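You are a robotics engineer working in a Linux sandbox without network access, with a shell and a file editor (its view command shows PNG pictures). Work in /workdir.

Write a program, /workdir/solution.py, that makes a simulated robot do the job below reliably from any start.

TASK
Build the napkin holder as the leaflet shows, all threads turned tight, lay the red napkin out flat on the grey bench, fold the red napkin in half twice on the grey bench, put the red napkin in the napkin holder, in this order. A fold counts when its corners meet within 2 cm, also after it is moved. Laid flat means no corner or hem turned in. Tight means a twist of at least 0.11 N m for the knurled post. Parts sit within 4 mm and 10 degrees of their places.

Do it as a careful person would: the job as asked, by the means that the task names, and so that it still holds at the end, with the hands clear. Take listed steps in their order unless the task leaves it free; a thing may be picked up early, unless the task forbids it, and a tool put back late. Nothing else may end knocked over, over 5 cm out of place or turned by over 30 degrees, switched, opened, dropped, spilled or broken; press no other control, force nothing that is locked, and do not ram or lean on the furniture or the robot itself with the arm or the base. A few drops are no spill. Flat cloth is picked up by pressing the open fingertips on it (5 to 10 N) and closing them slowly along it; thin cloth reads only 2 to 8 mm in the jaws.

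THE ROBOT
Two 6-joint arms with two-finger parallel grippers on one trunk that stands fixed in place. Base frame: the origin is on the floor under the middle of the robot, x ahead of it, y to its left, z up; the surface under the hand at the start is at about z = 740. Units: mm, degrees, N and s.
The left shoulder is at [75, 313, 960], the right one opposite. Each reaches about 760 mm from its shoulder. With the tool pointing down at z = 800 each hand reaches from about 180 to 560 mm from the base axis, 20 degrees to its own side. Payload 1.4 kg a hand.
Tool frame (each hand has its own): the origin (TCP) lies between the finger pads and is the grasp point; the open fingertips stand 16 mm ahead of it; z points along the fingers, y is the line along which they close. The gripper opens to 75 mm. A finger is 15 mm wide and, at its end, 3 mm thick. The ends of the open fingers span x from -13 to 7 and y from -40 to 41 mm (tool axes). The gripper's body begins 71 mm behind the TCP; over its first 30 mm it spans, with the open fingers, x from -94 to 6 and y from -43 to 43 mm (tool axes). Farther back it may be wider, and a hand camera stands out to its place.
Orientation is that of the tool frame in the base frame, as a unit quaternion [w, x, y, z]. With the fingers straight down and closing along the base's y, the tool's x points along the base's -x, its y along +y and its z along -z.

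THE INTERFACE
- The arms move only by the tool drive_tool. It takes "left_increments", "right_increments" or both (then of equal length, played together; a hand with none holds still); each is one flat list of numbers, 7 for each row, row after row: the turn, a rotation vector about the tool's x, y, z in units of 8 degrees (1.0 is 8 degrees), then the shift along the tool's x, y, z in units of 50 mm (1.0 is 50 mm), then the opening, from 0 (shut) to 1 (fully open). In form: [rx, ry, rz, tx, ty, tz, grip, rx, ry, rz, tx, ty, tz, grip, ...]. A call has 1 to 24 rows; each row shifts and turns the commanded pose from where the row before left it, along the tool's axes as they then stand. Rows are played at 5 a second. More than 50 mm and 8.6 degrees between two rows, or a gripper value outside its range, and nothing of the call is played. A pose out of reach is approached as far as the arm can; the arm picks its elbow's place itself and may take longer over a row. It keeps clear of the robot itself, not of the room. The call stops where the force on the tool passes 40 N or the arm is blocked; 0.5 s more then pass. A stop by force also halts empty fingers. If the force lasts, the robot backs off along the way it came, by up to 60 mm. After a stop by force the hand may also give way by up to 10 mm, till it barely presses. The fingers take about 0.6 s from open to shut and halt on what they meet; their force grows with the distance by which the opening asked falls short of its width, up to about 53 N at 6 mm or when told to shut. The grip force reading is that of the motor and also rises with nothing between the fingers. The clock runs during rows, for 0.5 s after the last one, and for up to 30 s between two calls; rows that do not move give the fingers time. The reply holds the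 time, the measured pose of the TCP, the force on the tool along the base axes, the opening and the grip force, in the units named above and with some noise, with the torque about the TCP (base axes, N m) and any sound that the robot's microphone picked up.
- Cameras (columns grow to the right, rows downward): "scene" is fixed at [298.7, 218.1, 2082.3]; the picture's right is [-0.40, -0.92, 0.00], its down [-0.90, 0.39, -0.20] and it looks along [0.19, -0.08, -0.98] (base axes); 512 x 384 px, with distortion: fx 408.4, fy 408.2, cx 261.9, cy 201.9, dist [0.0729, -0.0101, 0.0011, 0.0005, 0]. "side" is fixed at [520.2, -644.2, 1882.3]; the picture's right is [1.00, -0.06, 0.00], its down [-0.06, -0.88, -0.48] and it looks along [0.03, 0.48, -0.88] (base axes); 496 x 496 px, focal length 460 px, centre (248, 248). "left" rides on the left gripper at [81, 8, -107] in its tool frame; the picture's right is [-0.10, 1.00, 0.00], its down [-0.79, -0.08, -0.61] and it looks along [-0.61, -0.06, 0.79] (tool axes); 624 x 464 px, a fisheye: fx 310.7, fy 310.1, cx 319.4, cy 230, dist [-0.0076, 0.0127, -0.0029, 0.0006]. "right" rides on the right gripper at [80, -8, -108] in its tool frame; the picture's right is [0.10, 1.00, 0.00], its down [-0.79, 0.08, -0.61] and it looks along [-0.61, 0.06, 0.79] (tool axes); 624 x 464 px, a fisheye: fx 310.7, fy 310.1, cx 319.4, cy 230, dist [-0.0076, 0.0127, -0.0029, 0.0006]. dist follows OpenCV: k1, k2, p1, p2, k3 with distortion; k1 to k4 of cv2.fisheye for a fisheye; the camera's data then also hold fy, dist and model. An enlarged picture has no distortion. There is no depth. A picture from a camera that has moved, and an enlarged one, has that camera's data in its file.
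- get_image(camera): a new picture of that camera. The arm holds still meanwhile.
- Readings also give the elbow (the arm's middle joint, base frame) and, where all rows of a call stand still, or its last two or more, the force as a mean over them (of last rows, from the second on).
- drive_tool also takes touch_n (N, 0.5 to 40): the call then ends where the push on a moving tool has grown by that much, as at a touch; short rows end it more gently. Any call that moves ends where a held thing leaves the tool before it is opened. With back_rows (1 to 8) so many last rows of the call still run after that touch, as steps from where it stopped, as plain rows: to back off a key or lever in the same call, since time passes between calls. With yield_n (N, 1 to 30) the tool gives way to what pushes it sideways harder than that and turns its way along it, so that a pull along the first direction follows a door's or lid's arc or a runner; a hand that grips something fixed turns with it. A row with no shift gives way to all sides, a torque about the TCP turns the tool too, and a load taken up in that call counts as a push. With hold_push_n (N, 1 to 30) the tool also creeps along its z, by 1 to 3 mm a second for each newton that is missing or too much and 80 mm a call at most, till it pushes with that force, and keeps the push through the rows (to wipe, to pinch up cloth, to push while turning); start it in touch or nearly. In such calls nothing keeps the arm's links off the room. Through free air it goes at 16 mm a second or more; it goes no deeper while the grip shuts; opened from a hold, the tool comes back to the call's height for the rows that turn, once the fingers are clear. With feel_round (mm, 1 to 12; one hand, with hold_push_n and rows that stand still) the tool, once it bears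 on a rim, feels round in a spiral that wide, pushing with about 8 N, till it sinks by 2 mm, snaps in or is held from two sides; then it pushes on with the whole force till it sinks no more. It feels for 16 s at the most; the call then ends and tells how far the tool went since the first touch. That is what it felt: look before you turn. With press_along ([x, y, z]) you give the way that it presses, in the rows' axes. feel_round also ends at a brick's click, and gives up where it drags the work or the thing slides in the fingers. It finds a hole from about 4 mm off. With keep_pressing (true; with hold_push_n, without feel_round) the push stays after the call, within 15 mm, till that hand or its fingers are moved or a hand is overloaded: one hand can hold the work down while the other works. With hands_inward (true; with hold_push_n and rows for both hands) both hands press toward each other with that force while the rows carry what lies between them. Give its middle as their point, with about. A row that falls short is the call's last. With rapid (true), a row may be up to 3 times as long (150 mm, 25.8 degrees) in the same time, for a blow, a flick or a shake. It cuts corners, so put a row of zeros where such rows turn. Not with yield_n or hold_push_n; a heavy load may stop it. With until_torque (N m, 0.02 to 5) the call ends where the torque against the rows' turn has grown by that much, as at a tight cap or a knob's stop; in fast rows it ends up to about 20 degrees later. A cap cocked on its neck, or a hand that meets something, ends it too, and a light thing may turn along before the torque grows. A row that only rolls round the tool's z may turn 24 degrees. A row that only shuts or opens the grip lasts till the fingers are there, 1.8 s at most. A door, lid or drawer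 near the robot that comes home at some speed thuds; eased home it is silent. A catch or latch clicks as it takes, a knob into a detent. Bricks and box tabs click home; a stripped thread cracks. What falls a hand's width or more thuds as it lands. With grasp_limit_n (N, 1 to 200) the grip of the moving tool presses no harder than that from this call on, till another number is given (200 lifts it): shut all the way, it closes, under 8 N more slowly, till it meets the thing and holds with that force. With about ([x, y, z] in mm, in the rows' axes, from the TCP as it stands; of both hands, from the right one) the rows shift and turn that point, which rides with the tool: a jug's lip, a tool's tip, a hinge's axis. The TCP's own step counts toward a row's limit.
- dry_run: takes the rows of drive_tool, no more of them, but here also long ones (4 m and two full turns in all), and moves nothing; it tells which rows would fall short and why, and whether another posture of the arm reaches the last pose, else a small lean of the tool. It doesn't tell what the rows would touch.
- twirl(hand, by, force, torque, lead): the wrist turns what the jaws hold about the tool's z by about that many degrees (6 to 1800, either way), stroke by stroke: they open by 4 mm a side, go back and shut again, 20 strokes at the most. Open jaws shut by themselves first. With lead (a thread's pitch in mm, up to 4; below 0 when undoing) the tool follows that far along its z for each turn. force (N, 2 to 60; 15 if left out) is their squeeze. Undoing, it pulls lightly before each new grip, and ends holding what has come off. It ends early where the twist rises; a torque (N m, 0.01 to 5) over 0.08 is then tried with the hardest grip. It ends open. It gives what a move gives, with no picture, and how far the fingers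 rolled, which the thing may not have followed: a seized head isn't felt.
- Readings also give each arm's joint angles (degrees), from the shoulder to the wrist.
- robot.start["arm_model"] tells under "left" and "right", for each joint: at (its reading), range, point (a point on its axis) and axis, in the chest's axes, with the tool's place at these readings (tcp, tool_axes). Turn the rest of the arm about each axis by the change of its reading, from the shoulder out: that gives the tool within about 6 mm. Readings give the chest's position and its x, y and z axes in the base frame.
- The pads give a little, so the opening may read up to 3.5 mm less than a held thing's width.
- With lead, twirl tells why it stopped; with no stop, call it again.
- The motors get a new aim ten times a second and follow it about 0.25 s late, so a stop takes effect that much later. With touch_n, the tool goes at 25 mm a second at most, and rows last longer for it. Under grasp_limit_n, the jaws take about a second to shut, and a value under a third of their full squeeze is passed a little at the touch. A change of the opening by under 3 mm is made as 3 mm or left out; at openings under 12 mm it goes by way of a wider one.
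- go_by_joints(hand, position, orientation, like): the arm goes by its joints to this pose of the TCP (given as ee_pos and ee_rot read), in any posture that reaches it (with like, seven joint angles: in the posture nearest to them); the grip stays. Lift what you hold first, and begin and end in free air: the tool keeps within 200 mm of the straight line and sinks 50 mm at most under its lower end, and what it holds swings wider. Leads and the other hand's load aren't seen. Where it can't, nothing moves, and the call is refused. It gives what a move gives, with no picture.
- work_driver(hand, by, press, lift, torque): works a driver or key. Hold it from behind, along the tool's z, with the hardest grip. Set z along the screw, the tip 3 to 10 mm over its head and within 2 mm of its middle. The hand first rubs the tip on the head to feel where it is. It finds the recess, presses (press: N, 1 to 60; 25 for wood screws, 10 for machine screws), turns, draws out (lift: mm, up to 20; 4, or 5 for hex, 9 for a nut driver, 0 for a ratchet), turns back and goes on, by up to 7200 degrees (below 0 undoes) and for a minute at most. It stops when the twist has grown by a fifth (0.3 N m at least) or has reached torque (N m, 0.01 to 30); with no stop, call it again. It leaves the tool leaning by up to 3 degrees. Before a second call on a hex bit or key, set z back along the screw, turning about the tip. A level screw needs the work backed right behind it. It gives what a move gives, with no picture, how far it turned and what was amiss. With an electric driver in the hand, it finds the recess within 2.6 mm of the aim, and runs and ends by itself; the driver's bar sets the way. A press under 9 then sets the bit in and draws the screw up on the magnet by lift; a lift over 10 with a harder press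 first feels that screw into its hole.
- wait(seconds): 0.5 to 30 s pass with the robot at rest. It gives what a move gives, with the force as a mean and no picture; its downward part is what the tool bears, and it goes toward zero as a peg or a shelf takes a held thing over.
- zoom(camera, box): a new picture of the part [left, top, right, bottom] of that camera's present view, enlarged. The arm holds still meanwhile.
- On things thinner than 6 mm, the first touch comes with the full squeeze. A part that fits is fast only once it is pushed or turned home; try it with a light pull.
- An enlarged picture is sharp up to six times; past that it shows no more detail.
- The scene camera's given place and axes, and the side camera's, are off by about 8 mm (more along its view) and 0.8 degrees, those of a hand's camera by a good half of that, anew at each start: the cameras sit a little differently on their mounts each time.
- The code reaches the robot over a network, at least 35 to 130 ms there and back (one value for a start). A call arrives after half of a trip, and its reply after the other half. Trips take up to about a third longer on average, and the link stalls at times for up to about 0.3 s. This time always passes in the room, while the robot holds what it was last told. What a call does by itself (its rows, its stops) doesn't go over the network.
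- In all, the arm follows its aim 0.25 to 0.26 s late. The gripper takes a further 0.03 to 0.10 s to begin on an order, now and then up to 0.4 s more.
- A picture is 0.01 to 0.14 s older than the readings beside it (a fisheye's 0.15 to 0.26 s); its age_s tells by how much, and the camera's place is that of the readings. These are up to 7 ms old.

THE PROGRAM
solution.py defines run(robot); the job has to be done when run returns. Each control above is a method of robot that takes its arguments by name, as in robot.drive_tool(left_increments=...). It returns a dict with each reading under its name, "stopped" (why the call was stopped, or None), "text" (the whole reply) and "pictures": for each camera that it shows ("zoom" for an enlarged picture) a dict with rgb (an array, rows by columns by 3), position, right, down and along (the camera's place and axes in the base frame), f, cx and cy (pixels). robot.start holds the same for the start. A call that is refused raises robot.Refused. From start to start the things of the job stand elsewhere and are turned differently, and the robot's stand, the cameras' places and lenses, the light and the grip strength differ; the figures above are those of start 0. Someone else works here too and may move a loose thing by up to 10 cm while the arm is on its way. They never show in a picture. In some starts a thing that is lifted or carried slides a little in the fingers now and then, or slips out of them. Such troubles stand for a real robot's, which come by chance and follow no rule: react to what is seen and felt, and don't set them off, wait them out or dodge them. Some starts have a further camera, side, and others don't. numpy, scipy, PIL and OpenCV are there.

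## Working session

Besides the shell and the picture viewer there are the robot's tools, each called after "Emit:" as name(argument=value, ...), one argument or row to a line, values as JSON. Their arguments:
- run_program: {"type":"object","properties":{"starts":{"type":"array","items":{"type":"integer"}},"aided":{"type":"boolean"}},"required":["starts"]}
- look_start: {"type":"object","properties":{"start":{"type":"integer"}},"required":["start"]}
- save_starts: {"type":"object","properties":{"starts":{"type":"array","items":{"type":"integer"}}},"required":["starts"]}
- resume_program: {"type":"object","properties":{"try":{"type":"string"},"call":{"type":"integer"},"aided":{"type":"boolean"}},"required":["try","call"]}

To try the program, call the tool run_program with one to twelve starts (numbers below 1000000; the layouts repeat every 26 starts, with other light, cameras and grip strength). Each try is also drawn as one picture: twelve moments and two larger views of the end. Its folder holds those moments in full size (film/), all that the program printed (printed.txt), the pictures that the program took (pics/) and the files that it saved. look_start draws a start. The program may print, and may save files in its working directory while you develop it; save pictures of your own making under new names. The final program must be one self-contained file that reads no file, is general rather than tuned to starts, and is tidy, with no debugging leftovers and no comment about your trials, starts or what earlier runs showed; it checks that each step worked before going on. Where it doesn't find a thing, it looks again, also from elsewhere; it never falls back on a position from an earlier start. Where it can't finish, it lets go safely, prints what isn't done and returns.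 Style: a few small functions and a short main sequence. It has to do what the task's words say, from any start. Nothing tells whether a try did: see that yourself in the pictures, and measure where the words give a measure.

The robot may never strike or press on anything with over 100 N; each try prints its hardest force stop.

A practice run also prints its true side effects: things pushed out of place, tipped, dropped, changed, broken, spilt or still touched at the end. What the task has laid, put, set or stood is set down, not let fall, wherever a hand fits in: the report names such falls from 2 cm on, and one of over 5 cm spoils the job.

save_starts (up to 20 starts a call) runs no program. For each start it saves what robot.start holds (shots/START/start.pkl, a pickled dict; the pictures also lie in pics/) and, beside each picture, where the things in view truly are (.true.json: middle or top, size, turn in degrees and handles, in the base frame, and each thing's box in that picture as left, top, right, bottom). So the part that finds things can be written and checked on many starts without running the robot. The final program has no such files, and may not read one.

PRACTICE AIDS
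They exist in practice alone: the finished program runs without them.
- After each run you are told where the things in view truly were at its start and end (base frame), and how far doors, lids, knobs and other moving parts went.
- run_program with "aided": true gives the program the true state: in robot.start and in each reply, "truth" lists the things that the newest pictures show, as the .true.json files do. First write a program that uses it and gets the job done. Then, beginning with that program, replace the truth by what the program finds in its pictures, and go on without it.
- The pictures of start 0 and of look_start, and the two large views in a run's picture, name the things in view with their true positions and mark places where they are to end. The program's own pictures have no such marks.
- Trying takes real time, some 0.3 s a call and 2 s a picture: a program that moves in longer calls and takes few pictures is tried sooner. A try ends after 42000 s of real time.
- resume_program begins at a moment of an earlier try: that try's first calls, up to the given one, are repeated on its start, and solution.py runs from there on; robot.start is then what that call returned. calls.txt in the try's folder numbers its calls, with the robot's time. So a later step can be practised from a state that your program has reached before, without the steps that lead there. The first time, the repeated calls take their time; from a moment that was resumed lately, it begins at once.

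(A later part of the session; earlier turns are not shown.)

Emit:
run_program(
  starts=[104,100,119,132,133,146,151,155,134,143,140,136],
  aided=true,
)

```text
start 104: the program ran to its end; ended at 739 s after 532 calls; force stops 0; side effects: none; picture: runs/173_start104/film.png
truly, at the start (base frame, mm): napkin holder middle [537.0, -248.0, 752.0], turned -5.0 degrees; name plate middle [352.0, 384.0, 769.0], turned -74.0 degrees; wire rail middle [519.0, 466.0, 778.0], turned -74.0 degrees; knurled post middle [588.0, 343.0, 751.0], turned -77.0 degrees; wire rail middle [538.0, 399.0, 778.0], turned -74.0 degrees; knurled post middle [347.0, 472.0, 757.0], turned 119.0 degrees; red napkin middle [464.0, 161.0, 760.0], its own corners [[499.0, 186.0, 740.0], [564.0, 106.0, 744.0], [428.0, 88.0, 741.0], [367.0, 278.0, 741.0]], 23% lying open; grey bench top [648.0, 80.0, 740.0], turned -90.0 degrees; napkin holder top [537.0, -248.0, 752.0], turned -5.0 degrees; rail board middle [476.0, 418.0, 755.0], turned -74.0 degrees
truly, at the end (base frame, mm): napkin holder middle [442.0, -299.0, 752.0], turned 2.0 degrees; name plate middle [447.0, -429.0, 772.0], turned 2.0 degrees; wire rail middle [312.0, -304.0, 782.0], turned 2.0 degrees; knurled post middle [377.0, -172.0, 780.0], turned 78.0 degrees; wire rail middle [572.0, -294.0, 782.0], turned -178.0 degrees; knurled post middle [497.0, -167.0, 780.0], turned 42.0 degrees; red napkin middle [464.0, 161.0, 760.0], its own corners [[499.0, 186.0, 740.0], [564.0, 106.0, 744.0], [428.0, 88.0, 741.0], [367.0, 278.0, 741.0]], 23% lying open; grey bench top [648.0, 80.0, 740.0], turned -90.0 degrees; napkin holder top [442.0, -299.0, 752.0], turned 2.0 degrees; rail board middle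 [471.0, 417.0, 755.0], turned -75.0 degrees
drag BUILT15 Z772,782,780,782,780 END | 16min

start 100: the program ran to its end; ended at 852 s after 650 calls; force stops 0; side effects: none; picture: runs/173_start100/film.png
truly, at the start (base frame, mm): napkin holder middle [478.0, -291.0, 752.0], turned -147.0 degrees; name plate middle [372.0, 369.0, 769.0], turned -83.0 degrees; wire rail middle [550.0, 426.0, 778.0], turned -83.0 degrees; knurled post middle [367.0, 436.0, 760.0], turned -142.0 degrees; wire rail middle [558.0, 356.0, 778.0], turned -83.0 degrees; knurled post middle [434.0, 427.0, 760.0], turned 92.0 degrees; red napkin middle [513.0, 63.0, 757.0], its own corners [[544.0, 105.0, 741.0], [617.0, 36.0, 755.0], [494.0, -29.0, 741.0], [369.0, 146.0, 741.0]], 30% lying open; grey bench top [648.0, 30.0, 740.0], turned -90.0 degrees; napkin holder top [478.0, -291.0, 752.0], turned -147.0 degrees; rail board middle [500.0, 384.0, 755.0], turned -83.0 degrees
truly, at the end (base frame, mm): napkin holder middle [401.0, -371.0, 752.0], turned -180.0 degrees; name plate middle [400.0, -241.0, 772.0], turned 0.0 degrees; wire rail middle [531.0, -371.0, 782.0], turned 0.0 degrees; knurled post middle [461.0, -501.0, 780.0], turned -82.0 degrees; wire rail middle [271.0, -371.0, 782.0], turned -180.0 degrees; knurled post middle [341.0, -501.0, 780.0], turned 170.0 degrees; red napkin middle [512.0, 92.0, 755.0], its own corners [[551.0, 113.0, 741.0], [625.0, 63.0, 755.0], [494.0, -29.0, 741.0], [347.0, 169.0, 741.0]], 37% lying open; grey bench top [648.0, 30.0, 740.0], turned -90.0 degrees; napkin holder top [401.0, -371.0, 752.0], turned -180.0 degrees; rail board middle [496.0, 381.0, 755.0], turned -83.0 degrees
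drag BUILT18 Z772,782,780,782,780 END | 18min

start 119: the program ran to its end; ended at 745 s after 540 calls; force stops 0; side effects: none; picture: runs/173_start119/film.png
truly, at the start (base frame, mm): napkin holder middle [527.0, -359.0, 752.0], turned 10.0 degrees; name plate middle [333.0, 286.0, 769.0], turned -87.0 degrees; wire rail middle [514.0, 330.0, 778.0], turned -87.0 degrees; knurled post middle [370.0, 302.0, 760.0], turned -138.0 degrees; wire rail middle [517.0, 260.0, 778.0], turned -87.0 degrees; knurled post middle [531.0, 365.0, 760.0], turned 108.0 degrees; red napkin middle [469.0, 54.0, 759.0], its own corners [[535.0, 93.0, 744.0], [538.0, -31.0, 751.0], [440.0, -50.0, 741.0], [378.0, 185.0, 741.0]], 27% lying open; grey bench top [648.0, -70.0, 740.0], turned -90.0 degrees; napkin holder top [527.0, -359.0, 752.0], turned 10.0 degrees; rail board middle [461.0, 292.0, 755.0], turned -87.0 degrees
truly, at the end (base frame, mm): napkin holder middle [468.0, -393.0, 752.0], turned 4.0 degrees; name plate middle [477.0, -522.0, 772.0], turned -177.0 degrees; wire rail middle [338.0, -401.0, 782.0], turned 4.0 degrees; knurled post middle [519.0, -259.0, 780.0], turned -20.0 degrees; wire rail middle [598.0, -384.0, 782.0], turned -176.0 degrees; knurled post middle [400.0, -267.0, 780.0], turned -104.0 degrees; red napkin middle [469.0, 54.0, 759.0], its own corners [[535.0, 93.0, 744.0], [538.0, -31.0, 751.0], [440.0, -50.0, 741.0], [378.0, 185.0, 741.0]], 27% lying open; grey bench top [648.0, -70.0, 740.0], turned -90.0 degrees; napkin holder top [468.0, -393.0, 752.0], turned 4.0 degrees; rail board middle [455.0, 293.0, 755.0], turned -86.0 degrees
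drag [the right hand cannot reach ] BUILT15 Z772,782,780,782,780 END | 15min

start 132: the program ran to its end; ended at 1033 s after 776 calls; force stops 0; side effects: none; picture: runs/173_start132/film.png
truly, at the start (base frame, mm): napkin holder middle [501.0, -301.0, 752.0], turned -152.0 degrees; name plate middle [334.0, 392.0, 769.0], turned -69.0 degrees; wire rail middle [491.0, 491.0, 778.0], turned -69.0 degrees; knurled post middle [388.0, 492.0, 757.0], turned -115.0 degrees; wire rail middle [517.0, 426.0, 778.0], turned -69.0 degrees; knurled post middle [673.0, 387.0, 751.0], turned 4.0 degrees; red napkin middle [492.0, 147.0, 760.0], its own corners [[519.0, 202.0, 741.0], [597.0, 111.0, 741.0], [521.0, 47.0, 741.0], [347.0, 227.0, 741.0]], 24% lying open; grey bench top [648.0, 80.0, 740.0], turned -90.0 degrees; napkin holder top [501.0, -301.0, 752.0], turned -152.0 degrees; rail board middle [453.0, 439.0, 755.0], turned -69.0 degrees
truly, at the end (base frame, mm): napkin holder middle [415.0, -334.0, 752.0], turned -170.0 degrees; name plate middle [393.0, -205.0, 772.0], turned 10.0 degrees; wire rail middle [543.0, -311.0, 782.0], turned 10.0 degrees; knurled post middle [379.0, -472.0, 780.0], turned 89.0 degrees; wire rail middle [287.0, -357.0, 782.0], turned 10.0 degrees; knurled post middle [497.0, -451.0, 780.0], turned -176.0 degrees; red napkin middle [492.0, 147.0, 760.0], its own corners [[519.0, 202.0, 741.0], [597.0, 112.0, 741.0], [521.0, 47.0, 741.0], [347.0, 227.0, 741.0]], 24% lying open; grey bench top [648.0, 80.0, 740.0], turned -90.0 degrees; napkin holder top [415.0, -334.0, 752.0], turned -170.0 degrees; rail board middle [450.0, 435.0, 755.0], turned -68.0 degrees
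drag [a rail does not snap in] BUILT21 Z772,782,780,782,780 END | 21min

start 133: the program ran to its end; ended at 780 s after 542 calls; force stops 0; side effects: none; picture: runs/173_start133/film.png
truly, at the start (base frame, mm): napkin holder middle [508.0, -368.0, 752.0], turned 42.0 degrees; name plate middle [340.0, 391.0, 769.0], turned -103.0 degrees; wire rail middle [527.0, 383.0, 778.0], turned -103.0 degrees; knurled post middle [647.0, 407.0, 751.0], turned 43.0 degrees; wire rail middle [510.0, 315.0, 778.0], turned -103.0 degrees; knurled post middle [386.0, 378.0, 760.0], turned -58.0 degrees; red napkin middle [506.0, -6.0, 759.0], its own corners [[539.0, 16.0, 741.0], [593.0, -76.0, 742.0], [491.0, -103.0, 741.0], [377.0, 105.0, 741.0]], 24% lying open; grey bench top [648.0, -20.0, 740.0], turned -90.0 degrees; napkin holder top [508.0, -368.0, 752.0], turned 42.0 degrees; rail board middle [465.0, 361.0, 755.0], turned -103.0 degrees
truly, at the end (base frame, mm): napkin holder middle [496.0, -379.0, 752.0], turned 40.0 degrees; name plate middle [579.0, -479.0, 772.0], turned 40.0 degrees; wire rail middle [396.0, -462.0, 782.0], turned -140.0 degrees; knurled post middle [367.0, -317.0, 780.0], turned 80.0 degrees; wire rail middle [596.0, -296.0, 782.0], turned 40.0 degrees; knurled post middle [459.0, -241.0, 780.0], turned -59.0 degrees; red napkin middle [504.0, -7.0, 758.0], its own corners [[539.0, 16.0, 741.0], [593.0, -76.0, 742.0], [496.0, -127.0, 741.0], [377.0, 105.0, 741.0]], 26% lying open; grey bench top [648.0, -20.0, 740.0], turned -90.0 degrees; napkin holder top [496.0, -379.0, 752.0], turned 40.0 degrees; rail board middle [458.0, 357.0, 755.0], turned -104.0 degrees
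drag BUILT15 Z772,782,780,782,780 END | 15min

start 146: the program ran to its end; ended at 859 s after 683 calls; force stops 0; side effects: none; picture: runs/173_start146/film.png
truly, at the start (base frame, mm): napkin holder middle [538.0, -457.0, 752.0], turned 99.0 degrees; name plate middle [363.0, 298.0, 769.0], turned -88.0 degrees; wire rail middle [544.0, 339.0, 778.0], turned -88.0 degrees; knurled post middle [608.0, 300.0, 760.0], turned -59.0 degrees; wire rail middle [546.0, 269.0, 778.0], turned -88.0 degrees; knurled post middle [441.0, 125.0, 751.0], turned -63.0 degrees; red napkin middle [543.0, -75.0, 758.0], its own corners [[575.0, -11.0, 741.0], [653.0, -103.0, 745.0], [507.0, -134.0, 741.0], [419.0, 35.0, 741.0]], 32% lying open; grey bench top [698.0, -120.0, 740.0], turned -90.0 degrees; napkin holder top [538.0, -457.0, 752.0], turned 99.0 degrees; rail board middle [490.0, 302.0, 755.0], turned -88.0 degrees
truly, at the end (base frame, mm): napkin holder middle [497.0, -469.0, 752.0], turned 114.0 degrees; name plate middle [614.0, -418.0, 772.0], turned -66.0 degrees; wire rail middle [549.0, -588.0, 782.0], turned 114.0 degrees; knurled post middle [353.0, -467.0, 780.0], turned -80.0 degrees; wire rail middle [444.0, -350.0, 782.0], turned -66.0 degrees; knurled post middle [402.0, -577.0, 780.0], turned 59.0 degrees; red napkin middle [543.0, -75.0, 758.0], its own corners [[575.0, -11.0, 741.0], [653.0, -103.0, 745.0], [507.0, -134.0, 741.0], [419.0, 35.0, 741.0]], 32% lying open; grey bench top [698.0, -120.0, 740.0], turned -90.0 degrees; napkin holder top [497.0, -469.0, 752.0], turned 114.0 degrees; rail board middle [489.0, 301.0, 755.0], turned -88.0 degrees
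drag BUILT17 Z772,782,780,782,780 END | 17min

start 151: the program ran to its end; ended at 742 s after 541 calls; force stops 0; side effects: none; picture: runs/173_start151/film.png
truly, at the start (base frame, mm): napkin holder middle [452.0, -365.0, 752.0], turned -25.0 degrees; name plate middle [220.0, 283.0, 769.0], turned -82.0 degrees; wire rail middle [396.0, 342.0, 778.0], turned -82.0 degrees; knurled post middle [342.0, 221.0, 757.0], turned -28.0 degrees; wire rail middle [406.0, 273.0, 778.0], turned -82.0 degrees; knurled post middle [401.0, 136.0, 751.0], turned -104.0 degrees; red napkin middle [457.0, -10.0, 757.0], its own corners [[494.0, 35.0, 741.0], [542.0, -74.0, 744.0], [451.0, -112.0, 741.0], [341.0, 107.0, 741.0]], 30% lying open; grey bench top [548.0, -70.0, 740.0], turned -90.0 degrees; napkin holder top [452.0, -365.0, 752.0], turned -25.0 degrees; rail board middle [347.0, 300.0, 755.0], turned -82.0 degrees
truly, at the end (base frame, mm): napkin holder middle [429.0, -417.0, 752.0], turned -14.0 degrees; name plate middle [399.0, -544.0, 772.0], turned 166.0 degrees; wire rail middle [302.0, -387.0, 782.0], turned 166.0 degrees; knurled post middle [401.0, -277.0, 780.0], turned -88.0 degrees; wire rail middle [555.0, -447.0, 782.0], turned 166.0 degrees; knurled post middle [517.0, -305.0, 780.0], turned 20.0 degrees; red napkin middle [457.0, -10.0, 757.0], its own corners [[494.0, 35.0, 741.0], [542.0, -74.0, 744.0], [451.0, -112.0, 741.0], [341.0, 107.0, 741.0]], 30% lying open; grey bench top [548.0, -70.0, 740.0], turned -90.0 degrees; napkin holder top [429.0, -417.0, 752.0], turned -14.0 degrees; rail board middle [344.0, 295.0, 755.0], turned -82.0 degrees
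drag BUILT15 Z772,782,780,782,780 END | 15min

start 155: the program ran to its end; ended at 889 s after 728 calls; force stops 0; side effects: none; picture: runs/173_start155/film.png
truly, at the start (base frame, mm): napkin holder middle [522.0, -330.0, 752.0], turned 104.0 degrees; name plate middle [371.0, 409.0, 769.0], turned -93.0 degrees; wire rail middle [555.0, 436.0, 778.0], turned -93.0 degrees; knurled post middle [398.0, 469.0, 760.0], turned -95.0 degrees; wire rail middle [552.0, 366.0, 778.0], turned -93.0 degrees; knurled post middle [517.0, 316.0, 757.0], turned -33.0 degrees; red napkin middle [513.0, 93.0, 760.0], its own corners [[560.0, 121.0, 740.0], [586.0, 7.0, 745.0], [486.0, 6.0, 741.0], [432.0, 248.0, 741.0]], 25% lying open; grey bench top [698.0, 30.0, 740.0], turned -90.0 degrees; napkin holder top [522.0, -330.0, 752.0], turned 104.0 degrees; rail board middle [499.0, 403.0, 755.0], turned -93.0 degrees
truly, at the end (base frame, mm): napkin holder middle [471.0, -333.0, 752.0], turned 114.0 degrees; name plate middle [591.0, -281.0, 772.0], turned -66.0 degrees; wire rail middle [524.0, -452.0, 782.0], turned -66.0 degrees; knurled post middle [328.0, -330.0, 780.0], turned -8.0 degrees; wire rail middle [419.0, -214.0, 782.0], turned -66.0 degrees; knurled post middle [376.0, -440.0, 780.0], turned -25.0 degrees; red napkin middle [512.0, 93.0, 759.0], its own corners [[560.0, 121.0, 740.0], [586.0, 7.0, 745.0], [480.0, -4.0, 741.0], [432.0, 248.0, 741.0]], 25% lying open; grey bench top [698.0, 30.0, 740.0], turned -90.0 degrees; napkin holder top [471.0, -333.0, 752.0], turned 114.0 degrees; rail board middle [493.0, 398.0, 755.0], turned -94.0 degrees
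drag [a post slipped out of the le] BUILT18 Z772,782,780,782,780 END | 18min

start 134: the program ran to its end; ended at 880 s after 630 calls; force stops 0; side effects: none; picture: runs/173_start134/film.png
truly, at the start (base frame, mm): napkin holder middle [493.0, -431.0, 752.0], turned -65.0 degrees; name plate middle [315.0, 323.0, 769.0], turned -82.0 degrees; wire rail middle [492.0, 382.0, 778.0], turned -82.0 degrees; knurled post middle [305.0, 249.0, 757.0], turned -168.0 degrees; wire rail middle [501.0, 313.0, 778.0], turned -82.0 degrees; knurled post middle [445.0, 208.0, 751.0], turned -136.0 degrees; red napkin middle [421.0, -10.0, 756.0], its own corners [[456.0, 13.0, 741.0], [494.0, -91.0, 741.0], [396.0, -113.0, 741.0], [346.0, 128.0, 741.0]], 27% lying open; grey bench top [598.0, -70.0, 740.0], turned -90.0 degrees; napkin holder top [493.0, -431.0, 752.0], turned -65.0 degrees; rail board middle [442.0, 340.0, 755.0], turned -82.0 degrees
truly, at the end (base frame, mm): napkin holder middle [386.0, -422.0, 752.0], turned -38.0 degrees; name plate middle [307.0, -524.0, 772.0], turned 142.0 degrees; wire rail middle [283.0, -342.0, 782.0], turned 142.0 degrees; knurled post middle [513.0, -355.0, 780.0], turned -139.0 degrees; wire rail middle [489.0, -501.0, 782.0], turned 142.0 degrees; knurled post middle [418.0, -282.0, 780.0], turned -30.0 degrees; red napkin middle [421.0, -10.0, 756.0], its own corners [[456.0, 13.0, 741.0], [494.0, -91.0, 741.0], [396.0, -113.0, 741.0], [346.0, 128.0, 741.0]], 27% lying open; grey bench top [598.0, -70.0, 740.0], turned -90.0 degrees; napkin holder top [386.0, -422.0, 752.0], turned -38.0 degrees; rail board middle [439.0, 337.0, 755.0], turned -82.0 degrees
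drag [the left hand missed a name ] BUILT18 Z772,782,780,782,780 END | 18min

start 143: the program ran to its end; ended at 913 s after 621 calls; force stops 0; side effects: none; picture: runs/173_start143/film.png
truly, at the start (base frame, mm): napkin holder middle [520.0, -267.0, 752.0], turned 100.0 degrees; name plate middle [360.0, 339.0, 769.0], turned -75.0 degrees; wire rail middle [527.0, 421.0, 778.0], turned -75.0 degrees; knurled post middle [559.0, 469.0, 758.0], turned 120.0 degrees; wire rail middle [545.0, 354.0, 778.0], turned -75.0 degrees; knurled post middle [415.0, 379.0, 760.0], turned 112.0 degrees; red napkin middle [511.0, 86.0, 758.0], its own corners [[548.0, 121.0, 741.0], [614.0, 32.0, 744.0], [482.0, 15.0, 741.0], [401.0, 209.0, 741.0]], 28% lying open; grey bench top [648.0, 30.0, 740.0], turned -90.0 degrees; napkin holder top [520.0, -267.0, 752.0], turned 100.0 degrees; rail board middle [483.0, 373.0, 755.0], turned -75.0 degrees
truly, at the end (base frame, mm): napkin holder middle [464.0, -350.0, 752.0], turned 101.0 degrees; name plate middle [593.0, -326.0, 772.0], turned -79.0 degrees; wire rail middle [489.0, -478.0, 782.0], turned -79.0 degrees; knurled post middle [325.0, -316.0, 780.0], turned -63.0 degrees; wire rail middle [440.0, -223.0, 782.0], turned -79.0 degrees; knurled post middle [348.0, -434.0, 780.0], turned -151.0 degrees; red napkin middle [511.0, 86.0, 758.0], its own corners [[548.0, 121.0, 741.0], [614.0, 32.0, 744.0], [482.0, 15.0, 741.0], [401.0, 209.0, 741.0]], 28% lying open; grey bench top [648.0, 30.0, 740.0], turned -90.0 degrees; napkin holder top [464.0, -350.0, 752.0], turned 101.0 degrees; rail board middle [479.0, 371.0, 755.0], turned -75.0 degrees
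drag BUILT18 Z772,782,780,782,780 END | 18min

start 140: the program ran to its end; ended at 861 s after 677 calls; force stops 0; side effects: none; picture: runs/173_start140/film.png
truly, at the start (base frame, mm): napkin holder middle [385.0, -357.0, 752.0], turned -92.0 degrees; name plate middle [312.0, 307.0, 769.0], turned -79.0 degrees; wire rail middle [485.0, 377.0, 778.0], turned -79.0 degrees; knurled post middle [399.0, 236.0, 757.0], turned -136.0 degrees; wire rail middle [499.0, 308.0, 778.0], turned -79.0 degrees; knurled post middle [513.0, 241.0, 751.0], turned -82.0 degrees; red napkin middle [450.0, -8.0, 758.0], its own corners [[498.0, 38.0, 740.0], [540.0, -72.0, 742.0], [405.0, -80.0, 741.0], [360.0, 121.0, 741.0]], 28% lying open; grey bench top [598.0, -70.0, 740.0], turned -90.0 degrees; napkin holder top [385.0, -357.0, 752.0], turned -92.0 degrees; rail board middle [438.0, 332.0, 755.0], turned -79.0 degrees
truly, at the end (base frame, mm): napkin holder middle [385.0, -357.0, 752.0], turned -92.0 degrees; name plate middle [255.0, -352.0, 772.0], turned -93.0 degrees; wire rail middle [390.0, -227.0, 782.0], turned -92.0 degrees; knurled post middle [517.0, -302.0, 780.0], turned 15.0 degrees; wire rail middle [380.0, -487.0, 782.0], turned -92.0 degrees; knurled post middle [512.0, -422.0, 780.0], turned 11.0 degrees; red napkin middle [450.0, -8.0, 758.0], its own corners [[498.0, 38.0, 740.0], [540.0, -72.0, 742.0], [405.0, -80.0, 741.0], [360.0, 121.0, 741.0]], 28% lying open; grey bench top [598.0, -70.0, 740.0], turned -90.0 degrees; napkin holder top [385.0, -357.0, 752.0], turned -92.0 degrees; rail board middle [434.0, 327.0, 755.0], turned -78.0 degrees
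BUILT18 Z772,782,780,782,780 END | 18min

start 136: the program ran to its end; ended at 784 s after 531 calls; force stops 0; side effects: none; picture: runs/173_start136/film.png
truly, at the start (base frame, mm): napkin holder middle [403.0, -390.0, 752.0], turned -173.0 degrees; name plate middle [292.0, 275.0, 769.0], turned -68.0 degrees; wire rail middle [449.0, 375.0, 778.0], turned -68.0 degrees; knurled post middle [372.0, 245.0, 760.0], turned -41.0 degrees; wire rail middle [475.0, 310.0, 778.0], turned -68.0 degrees; knurled post middle [231.0, 359.0, 751.0], turned 111.0 degrees; red napkin middle [383.0, 43.0, 759.0], its own corners [[432.0, 77.0, 740.0], [462.0, -41.0, 752.0], [358.0, -62.0, 741.0], [289.0, 183.0, 741.0]], 24% lying open; grey bench top [548.0, -70.0, 740.0], turned -90.0 degrees; napkin holder top [403.0, -390.0, 752.0], turned -173.0 degrees; rail board middle [411.0, 322.0, 755.0], turned -68.0 degrees; leaflet middle [720.0, -414.0, 873.0], turned -88.0 degrees
truly, at the end (base frame, mm): napkin holder middle [403.0, -390.0, 752.0], turned -173.0 degrees; name plate middle [387.0, -262.0, 772.0], turned -173.0 degrees; wire rail middle [532.0, -374.0, 782.0], turned 7.0 degrees; knurled post middle [359.0, -527.0, 780.0], turned -29.0 degrees; wire rail middle [274.0, -406.0, 782.0], turned 7.0 degrees; knurled post middle [478.0, -512.0, 780.0], turned 95.0 degrees; red napkin middle [383.0, 44.0, 758.0], its own corners [[433.0, 79.0, 741.0], [463.0, -40.0, 751.0], [357.0, -63.0, 741.0], [289.0, 183.0, 741.0]], 25% lying open; grey bench top [548.0, -70.0, 740.0], turned -90.0 degrees; napkin holder top [403.0, -390.0, 752.0], turned -173.0 degrees; rail board middle [410.0, 319.0, 755.0], turned -67.0 degrees
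BUILT16 Z772,782,780,782,780 END | 16min
```

```bash
cd /workdir; for f in runs/173_start*/log.txt; do echo -n "$(basename $(dirname $f) | sed s/_start/_/): "; grep "   push " $f | awk '{k=($2=="name")?"N"$4:($2=="post"?"P"$3:"R"$3); printf "%s ", k}'; echo; done | cut -c1-140; cat src/i_napkin.py | sed -n 1,320p
```

```text
173_100: P0 P0 R0 R1 R0 R1 R2 R3 R4 N0 
173_104: P0 P0 R0 R0 N0 
173_119: P0 P0 R0 R0 N0 
173_132: P0 P0 P1 R0 R1 R2 R3 R4 R0 R0 R1 N0 
173_133: P0 P0 R0 R0 N0 
173_134: P0 P1 P0 R0 R1 R0 N0 
173_136: P0 P0 R0 R0 N0 
173_140: P0 P0 R0 R1 R2 R3 R4 R5 R6 R7 R8 R0 N0 
173_143: P0 P0 R0 R0 N0 N1 
173_146: P0 P0 R0 R1 R0 N0 N1 N2 N0 N1 
173_151: P0 P1 P0 R0 R0 N0 
173_155: P0 P1 P0 R0 R1 R2 R3 R4 R5 R6 R7 R8 R0 N0 


# ---------------------------------------------------------------- spreading and folding the napkin

MEETING = 20.0  # corners that are nearer to each other meet


def tip_pinches(cloth, tip, inward, neat):
    """The ways to pinch at a tip of the outline, for a ridge that has the cloth on its inward side."""
    pinches = []
    if tip.true > 0.4:
        hem, side = sorted(tip.ways, key=lambda way: way @ inward)
        place, skew = tip.place + (SIDE_INSET + 15 * (tip.angle > CURLED)) * hem + HEM_INSET * side, wrap(heading(side) - heading(inward))
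        pinches += [Pinch(place, turn(Z, by)[:2, :2] @ side, abs(by) / 2, skew) for by in (0, 12, -12)]
    spots = tip.place + box(range(-50, 51, 3), range(-50, 51, 3), (0,))[:, :2]
    for by in () if neat else (0, 30, -30, 60, -60, 90):
        closing = turn(Z, by)[:2, :2] @ inward
        depth = np.minimum(*(cloth.read(cloth.depth, spots + s * PINCH_OPENING / 2 * closing) for s in (1, -1)))
        misses = norm(spots - tip.place) + 50 * np.maximum(0, 10 - depth)
        pinches.append(Pinch(spots[misses.argmin()], closing, abs(by) / 8 + misses.min() / 4, exact=False))
    return sorted(pinches, key=lambda pinch: pinch.cost)


def hem_points(cloth, corner):
    """Places on the hems that run straight from a true corner, as far as the cloth lies flat there; given as tips."""
    for way, inward in (corner.ways, corner.ways[::-1]):
        place = corner.place + 50 * way
        for gone in range(75, 351, 25):
            last, place = place, cloth.edge(place + 25 * way, -inward)
            if norm(place - last) > 26.5 or cloth.squareness(norm(cloth.plan.points[..., :2] - last - 25 * inward) < 45, way) < 0.4:
                break
            way = unit(way + unit(place - last))
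            inward = square_to(way) * np.sign(square_to(way) @ inward)
            if gone >= 125:
                yield Tip(place, np.array([-way, inward]), 90, 0.41, 0.2)


def holds(room, cloth):
    """Pairs of tips by which to lift the napkin, with their promise of being neighbouring corners: likely ones, with the cloth to one side of them,
    on the near side, which hung lowest, and wide apart, though not by the whole length of a napkin that lies like a rope."""
    on_hems = [(tip, point) for tip in cloth.tips if tip.true > 0.4 for point in hem_points(cloth, tip)]
    for a, b in [*itertools.combinations(cloth.tips, 2), *on_hems]:
        span, across = norm(b.place - a.place), square_to(unit(b.place - a.place))
        if 120 < span < NAPKIN + 25:
            bulk, beyond = (cloth.centre - a.place) @ across, max(cloth.read(cloth.depth, np.linspace(a.place, b.place, 20)))
            far, width = max(a.place[0], b.place[0]) - cloth.outline[:, 0].min(), span - 1.5 * max(0, span - 100 - 600 * cloth.share)
            yield 150 * (a.likely + b.likely) + 0.7 * (width - beyond) + 0.4 * abs(bulk) - far / 4 + 10 * room.whims(()), a, b, across * np.sign(bulk)


def rough_drape(room, pinches, inward, corner_side, hand=None):
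    """Pull the napkin out away from the robot. If only the hand on one side holds a corner, the hem that trails from it is turned to where both reach it."""
    for side in dict.fromkeys((corner_side, 0)):
        middle = free_place(room, (280, NAPKIN + 50 - 70 * abs(side)), heading(room.bench[:, 0]) + 180 + 18 * side, (400, 30), 25 * abs(side))
        drape = Drape(room, pinches, inward, middle @ shift(-140, -15 * side), ROUGH_PULL, NAPKIN + 5).plan(hand)
        if drape.grips:
            break
    return drape


def plan_unfolding(room, cloth, folds):
    """Lift a folded napkin by the far corners of its top layer, with pinches too shallow for the layers below."""
    outward, aside = cloth.side(X[:2])[0], cloth.side(Y[:2])[0]
    pinches = [[Pinch(cloth.corner(outward + way) - 36 * outward - 20 * way, -outward, opening=36, press=10)] for way in (aside, -aside)]
    drape = rough_drape(room, pinches, -outward, round(folds.opened @ aside))
    return drape if drape.grips else None


def plan_spread(room, cloth, lays):
    """The most promising lift. Held by two true corners, the napkin is pulled toward the robot and should come to lie flat; if it nearly does
    after so many `lays`, that is done again. Else it is pulled away, which leaves the corners that hung lowest near at hand."""
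    toward = free_place(room, (NAPKIN, NAPKIN), heading(room.bench[:, 0]), (410, 20)) @ shift(HEM_INSET + (PINCH_OPENING - NAPKIN) / 2)
    best = (-np.inf, None)
    for promise, a, b, inward in sorted(holds(room, cloth), key=lambda hold: -hold[0])[:40]:
        span, side = norm(b.place - a.place), np.sign((a.place[1] - b.place[1]) * np.fix((a.likely - b.likely) / 0.15))
        fit = lays < 2 and cloth.share > 0.8 and span > NAPKIN - 20 if lays else min(a.true, b.true) > (0.42 if span > 280 else 0.75)
        for neat in (True, False)[not (fit and inward[0] > 0):]:
            if promise + 100 * neat - 15 > best[0]:
                pinches = [tip_pinches(cloth, tip, inward, neat and tip.true > 0.4) for tip in (a, b)]
                drape = Drape(room, pinches, inward, toward, HEM_PULL, NAPKIN + 5).plan() if neat else rough_drape(room, pinches, -inward * np.sign(inward[0]), side)
                print("   hold", a.place.round(), b.place.round(), round(a.true, 2), round(b.true, 2), round(promise), round(heading(inward)), neat, drape.cost)
                best = max(best, (promise + 100 * neat - drape.cost, drape), key=lambda choice: choice[0])
    for tip in sorted(cloth.tips, key=lambda tip: tip.angle - 100 * tip.true + 10 * room.whims(())):
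        for hand in room.rig.hands if best[1] is None else ():
            drape = rough_drape(room, [tip_pinches(cloth, tip, unit(cloth.centre - tip.place), False)], -X[:2], 0, hand)
            best = max(best, (-drape.cost, drape), key=lambda choice: choice[0])
    require(best[1], "no part of the napkin is within reach")
    return best[1]


def plan_smoothing(room, cloth, hem_first):
    """Pull two corners of a nearly flat napkin apart: the near ones if their hem is slack, or the ends of a diagonal that falls short."""
    frame = cloth.rectangle()[0]
    corners = np.array([cloth.corner(frame[:2, :2] @ signs) for signs in ((1, 1), (-1, -1), (1, -1), (-1, 1))])
    a, b = corners[corners[:, 0].argsort()[:2]]
    slides = []
    if hem_first and 300 < norm(b - a) and (cloth.bow(a, b) > 9 or norm(b - a) < NAPKIN - 14):
        inward = square_to(unit(b - a)) * np.sign(square_to(b - a)[0])
        spots = np.array([cloth.edge(spot, -inward) + 10 * inward for spot in (a + 22 * unit(b - a), b - 22 * unit(b - a))])
        slides.append(Slide(room, spots, widest=NAPKIN - 30))
    for a, b in sorted(corners.reshape(2, 2, 2), key=lambda ends: norm(ends[1] - ends[0])):
        if 440 < norm(b - a) < DIAGONAL - 8:
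            slides.append(Slide(room, np.array([a, b]) + np.outer((22, -22), unit(b - a)), widest=DIAGONAL - 40))
    return next((slide for slide in slides if slide.plan().grips), None)


def plan_ironing(room, cloth, tip):
    iron = min((Iron(room, cloth, tip).plan(hand) for hand in room.rig.hands), key=lambda iron: iron.cost)
    return iron if iron.grips else None


def is_flat(cloth, leeway=0.0):
    """Whether the napkin lies flat with no corner or hem turned in."""
    corners = np.array([tip.place for tip in cloth.tips if tip.true > 0.2 * 0.5 ** leeway and tip.angle < CURLED + leeway])
    return len(corners) == 4 and cloth.share > 0.95 - leeway / 300 and all(
        norm(b - a) > NAPKIN - 19 - leeway / 2 and cloth.bow(a, b) < 12 + leeway for a, b in zip(corners, np.roll(corners, 1, 0)))


def middle_pinches(cloth, across, insets):
    """Pinches on the napkin's middle line, just inside the edges that lie in a direction and against it."""
    across, middle, half = cloth.side(across)
    along, steps, pinches, stripes = square_to(across) * np.sign(square_to(across)[0]), np.arange(-225, 226), [], []
    for outward, inset in zip((across, -across), insets):
        edge = middle + half * outward
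        covered = cloth.read(cloth.mask, strip(edge, along, steps, np.arange(15, 45, 3)[:, None] * -outward)).mean(1)
        place = cloth.edge(edge + along * (covered @ steps) / covered.sum(), outward) - inset * outward
        pinches.append(place)
        stripes.append(stripe_wave(cloth.read(cloth.red, strip(place, along, steps[150:300], np.arange(8, 24, 2)[:, None] * -outward)), steps[150:300]))
    askew = wave_shift(stripes[0] / stripes[1]) / 2
    return [Pinch(place + by * along, along, even=True, tilt=0.0) for place, by in zip(pinches, (askew, -askew))]


def fold_drape(room, pinches, places, stretch):
    """Lift the napkin by its middle line, so that the halves hang side by side, and pull them out together near one of the places."""
    span = norm(pinches[0].place - pinches[1].place)
    for wanted in places:
        middle = free_place(room, (NAPKIN / 2, span + 55), heading(room.bench[:, 0]), wanted)
        drape = Drape(room, [[pinch] for pinch in pinches], middle[:2, 0], middle @ shift(PINCH_OPENING / 2 - NAPKIN / 4), FOLD_PULL, span + stretch).plan()
        if drape.grips:
            break
    return drape


def plan_first_fold(room, cloth):
    expect(cloth.share > 0.9, "the napkin does not lie flat")
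    return fold_drape(room, middle_pinches(cloth, Y[:2], (SIDE_INSET, SIDE_INSET)), ((390, 10), (450, 10)), 8)


class Folds:
    """How the folded napkin lies: `opened` points to the open edge of its first fold, and `inward` away from the crease of its last."""

    def __init__(self, flat, fold):
        self.flat, self.first, self.opened = flat, fold.start[:2, 0], fold.start[:2, 0]
        self.follow(fold)

    def follow(self, move):
        self.opened, self.inward = move.turned(self.opened), move.turned(move.start[:2, 0])

    def brim(self, cloth, way, aside=0.0):
        """How far lower layers stick out beyond the top layer's hem that lies in a direction."""
        was = turn(Z, heading(way) - heading(self.opened))[:2, :2] @ self.first
        return cloth.margin(way, aside) - FIRST_STRIPE - UNEVEN * np.sign(self.flat.margin(was) - self.flat.margin(-was))

    def check_first(self, cloth):
        print("   strip", cloth.rectangle()[1], np.array([self.brim(cloth, self.opened, aside) for aside in (150, 0, -150)] + [self.brim(cloth, s * square_to(self.opened), -62 * s) for s in (1, -1)]))
        expect(np.all(np.abs(cloth.rectangle()[1] - (NAPKIN / 2 + 5, NAPKIN + 2)) < (14, 17)) and max(self.brim(cloth, self.opened, aside) for aside in (150, -150)) < MEETING - 2,
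               "the corners of the first fold do not meet")

    def gap(self, cloth):
        """About how far the corners of the twice folded napkin are apart. Those that are hidden show by the size and shape of the outline."""
        (inward, middle, length), (opened, _, width) = cloth.side(self.inward), cloth.side(self.opened)
        aside, fill = 62 * square_to(inward) @ opened, cloth.share * NAPKIN ** 2 / (4 * length * width)
        signs = [1.4 * abs(2 * length - 187), 1.3 * (2 * width - 188), 4 * (188 - 2 * width), 360 * (0.985 - fill), 1.7 * self.brim(cloth, inward, aside),
                 1.6 * self.brim(cloth, opened, -aside), 2.3 * norm(cloth.outline - middle - length * inward - width * opened).min(), 60 * min(1, 1 - cloth.order())]
        print("   signs", np.round(signs))
        return max(signs)


def plan_tweak(room, cloth, folds):
    """With both hands if they reach, or else with one at the middle."""
    opened, middle, half = cloth.side(folds.opened)
    places = [cloth.edge(middle - half * opened + aside * square_to(opened), -opened) + 45 * opened for aside in (0, 115, -115)]
    one, *both = [Pinch(place, opened, opening=34, press=9, tilt=0.5, drift=0.8) for place in places]
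    tweak = Tweak(room, both).plan()
    return tweak if tweak.grips else min((Tweak(room, [one]).plan(hand) for hand in room.rig.hands), key=lambda tweak: tweak.cost)


def second_drape(room, brim, closed):
    pinches = brim._replace(opening=48, tilt=-0.6, brim=True, leans=(20, 27)), closed._replace(opening=48, tilt=-0.6)
    return fold_drape(room, pinches, ((410, 140), (410, 90), (450, 110), (420, 10), (450, 10)), 0)


def plan_turn(room, cloth, folds):
    """Turn the once folded napkin on the bench, so that both hands reach the middle of its long edges."""
    opened, middle, _ = cloth.side(folds.opened)
    start, best = flat_pose(*middle, heading(opened), CLOTH_Z), (np.inf, None)
    x, y = np.clip((65, 85) + 15 * room.whims(2), (20, 55), (70, 130))
    rim = carry(start, box((-NAPKIN / 4, NAPKIN / 4), np.linspace(-NAPKIN / 2, NAPKIN / 2, 9), (0,)))
    for by, aside in itertools.product((-100, -112, 100, 112), (5, 35)):
        end = free_place(room, (NAPKIN / 2, NAPKIN), heading(-room.bench[:, 0]) + by, (400, aside), 56)
        fold = second_drape(room, *(Pinch(carry(end, (x, 0, 0))[:2], end[:2, 1]) for x in (NAPKIN / 4 - 6, 10 - NAPKIN / 4)))
        if fold.cost + 6 < best[0]:
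            slide = Slide(room, carry(start, np.outer((1, -1), (np.sign(by) * x, y, 0)))[:, :2], end @ inv(start)).plan()
            brush = max(0, -min(bench_room(room, carry(stop @ inv(slide.start), rim), 80).min() for stop in slide.stops))
            print("   turn", by, at(end), slide.cost, fold.cost, brush)
            best = min(best, (slide.cost / 2 + fold.cost + brush + 2 * room.whims(()), slide), key=lambda choice: choice[0])
    require(best[1], "the folded napkin cannot be turned")
    return best[1]


def plan_second_fold(room, cloth, folds):
    return second_drape(room, *middle_pinches(cloth, folds.opened, (np.clip(folds.brim(cloth, folds.opened) - 2, 7.5, 9), 10)))


def crease_pinches(cloth, folds):
    """At both ends of the second fold."""
    (inward, middle, length), (opened, _, half), pinches = cloth.side(folds.inward), cloth.side(folds.opened), []
    for outward, inset in ((opened, 9), (-opened, 16)):
        corner = middle - length * inward + half * outward
        crease, edge = cloth.edge(corner - 25 * outward, -inward), cloth.edge(corner + 30 * inward, outward)
        pinches.append(Pinch(crease + ((edge - crease) @ outward - inset) * outward, -inward, opening=30, press=3))
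    return pinches


def plan_scoop(room, pinches, ends, pull):
    """The first of the given ends that the hands reach, with the fingers as flat as the holder's parts let them be."""
    scoops = (Scoop(room, pinches, end, pull, roll).plan() for roll in (28, 20, 15, 11)[room.mishaps % 3 // 2:] for end in ends)
    return next((scoop for scoop in scoops if scoop.grips), None)


def plan_relay(room, pinches):
    """Lift the folded napkin by its second fold, and pull it out afresh on the bench."""
    size, places = (NAPKIN / 2, norm(pinches[0].place - pinches[1].place) + 55), ((410, 120), (400, 60), (450, 10), (420, -100))
    return plan_scoop(room, pinches, [free_place(room, size, heading(room.bench[:, 0]), place) @ shift(12 - NAPKIN / 4) for place in places], RELAY_PULL)


def plan_stow(room, pinches):
    """Lift the folded napkin by its second fold, and pull it out in the holder."""
    ways = (0, STOW_PULL, (63, 72)), (180, STOW_PULL, (63, 72)), (90, RELAY_PULL, (85, 75)), (270, RELAY_PULL, (72, 63))
    yaw, pull, backs = max(ways, key=lambda way: (room.holder @ turn(Z, way[0]))[0, 0])
    return plan_scoop(room, pinches, [room.holder @ turn(Z, yaw + by) @ shift(-back, 0, HOLDER_TOP + 2) for by in (0, 8, -8) for back in backs], pull)


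def central(room, holder):
    """Up to 3, how well both hands can lay the napkin in the holder at this pose."""
    return 3 - max(0, norm(np.r_[at(holder)[:2] - (418, -165), 2 * ((heading(holder[:3, 0]) + 45) % 90 - 45)]) - 20) / 200


def move_holder(room, cloth, rating):
    """Drag the holder, keeping it clear of the napkin."""
    frame, size = cloth.rectangle()
    room.heap = [Block(frame, (*size / 2, 0), 30)]
    try:
        drag_holder(room, rating, rating(room, room.holder) + 0.05)
    finally:
        room.heap = []


# ---------------------------------------------------------------- the job

PATIENCE = 5000.0  # s of the robot's time, after which the napkin is not spread anew


def let_go_and_look(room):
    """After a mishap with the napkin: leave it, and see where the holder and the board stand."""
    let_go(room.rig, dict.fromkeys(room.rig.hands, PINCH_OPENING), 30)
    relocate_boards(room)


def next_spreading(room, cloth, moves):
    """The move that is due after the moves so far, and its letter: r for a rough pull, h for one by a hem, s for a smoothing, i for an ironing."""
    lays, lately = moves.rpartition("r")[2].count("h"), moves[len(moves.rstrip("si")):]
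    curls, irons, smoothings = [tip for tip in cloth.tips if tip.true > 0.4 and tip.angle > CURLED], lately.count("i"), lately.count("s")
    if curls and irons < 2 and cloth.share > 0.6 and (iron := plan_ironing(room, cloth, curls[-irons])):
        return iron, "i"
    if curls and cloth.share > 0.85:
        lays = 2
    elif (lays or cloth.share > 0.9) and cloth.share > (0.7, 0.7, 0.88, 0.93, 2)[smoothings] and not is_flat(cloth):
        if slide := plan_smoothing(room, cloth, smoothings in (0, 3)):
            return slide, "s"
    drape = plan_spread(room, cloth, lays)
    return drape, "h" if drape.pull is HEM_PULL else "r"


def spread(room, folds):
    """Lift the napkin and pull it out, and smooth what is nearly flat, till it lies flat where it can be folded. Returns how it lies."""
    moves, drags = "", itertools.count()

    def step():
        nonlocal moves
        cloth = find_napkin(room)
        if is_flat(cloth, np.clip(2 * (moves.count("h") + moves.count("i") - 1), 0, 6)) and plan_first_fold(room, cloth).grips:
            return cloth
        expect(room.rig.reply["time"] < PATIENCE, "it has taken too long")
        if lane(room, room.holder) < LANE - 40 and not in_holder(room, cloth.outline).any() and next(drags) < 2:
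            return move_holder(room, cloth, roomy)
        unfolding = folds and not moves and cloth.share < 0.55 and plan_unfolding(room, cloth, folds)
        move, letter = (unfolding, "r") if unfolding else next_spreading(room, cloth, moves)
        moves += letter
        move.play(cloth)
        room.mishaps //= 2
    return persist(room, "lay the napkin out flat", step, lambda: let_go_and_look(room), 12)


def fold_once(room):
    def step():
        cloth = find_napkin(room)
        fold = plan_first_fold(room, cloth)
        fold.play(cloth)
        return fold
    return persist(room, "fold the napkin", step, lambda: let_go_and_look(room), 4)


def next_folding(room, cloth, folds, moves):
    """The move that is due after the moves so far, and its letter: w for a tweak, till the lower hem sticks out far enough to be pinched alone;
    t for a turn, till both hands reach the middle of the long edges; and f for the second fold."""
    folds.check_first(cloth)
    if folds.brim(cloth, folds.opened) < 6 - len(moves):
        return plan_tweak(room, cloth, folds), "w"
    if "t" in moves and (fold := plan_second_fold(room, cloth, folds)).grips:
        return fold, "f"
```

```bash
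cd /workdir; for d in runs/*_start*; do s=${d##*start}; s=${s%%_*}; if [ $((s % 26)) = 18 ]; then echo -n "$d: "; tail -1 $d/log.txt 2>/dev/null | cut -c1-330; echo; fi; done 2>/dev/null | sort -t/ -k2 -n | grep -v '^$' | tail -6; grep -l "BUG" runs/1[67]?_start*/log.txt | wc -l; grep -h "STORY BUG" runs/1[67]?_start*/log.txt | sort | uniq -c; grep -n "class Mishap" -B8 -A22 src/a_geometry.py; ls shots | tr '\n' ' '; cat build.py
```

```text
runs/007_start18: 
runs/058_start18: EXC Failed('I could not fit a post') ['run:2326', 'run:2426', 'build_holder:1987', 'persist:1978']
0
18-X, Y, Z = np.eye(3)
19-DOWN = np.diag([-1.0, 1.0, -1.0, 1.0])
20-
21-
22-class Failed(Exception):
23-    """A step did not work."""
24-
25-
26:class Mishap(Failed):
27-    """A step went amiss, and may be tried again."""
28-
29-
30-def require(good, otherwise):
31-    if not good:
32-        raise Mishap(otherwise)
33-
34-
35-def expect(good, otherwise):
36-    if not good:
37-        raise Failed(otherwise)
38-
39-
40-def unit(v):
41-    v = np.asarray(v, float)
42-    return v / np.maximum(np.linalg.norm(v, axis=-1, keepdims=True), 1e-9)
43-
44-
45-def norm(v):
46-    return np.linalg.norm(v, axis=-1)
47-
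48-
0 1 10 11 12 13 14 15 16 17 18 19 2 20 21 22 23 24 25 3 4 5 6 7 8 9 """build.py [test.py]: concatenate src/*.py (+ dev tail + test) into solution.py; without tests the debug lines are left out"""
import sys,glob,re
src=''.join(open(f).read() for f in sorted(glob.glob('/workdir/src/*.py')))
stubs='\ndef _none(*a): pass\ntrace=watch_hang=watch_pinch=checkpoint=truth_of=truth_at=_none\n'
open('/workdir/dev/lib.py','w').write(src+stubs)
if len(sys.argv)>1:
    src+=stubs+open('/workdir/dev/devtail.py').read()+'\n'+''.join(open(f).read()+'\n' for f in sys.argv[1:])
else:
    src=re.sub(r'(?m)^ +(print\("   |trace\(|checkpoint\(|watch_(hang|pinch)\().*\n','',src)
compile(src,'solution.py','exec')
open('/workdir/solution.py','w').write(src)
```

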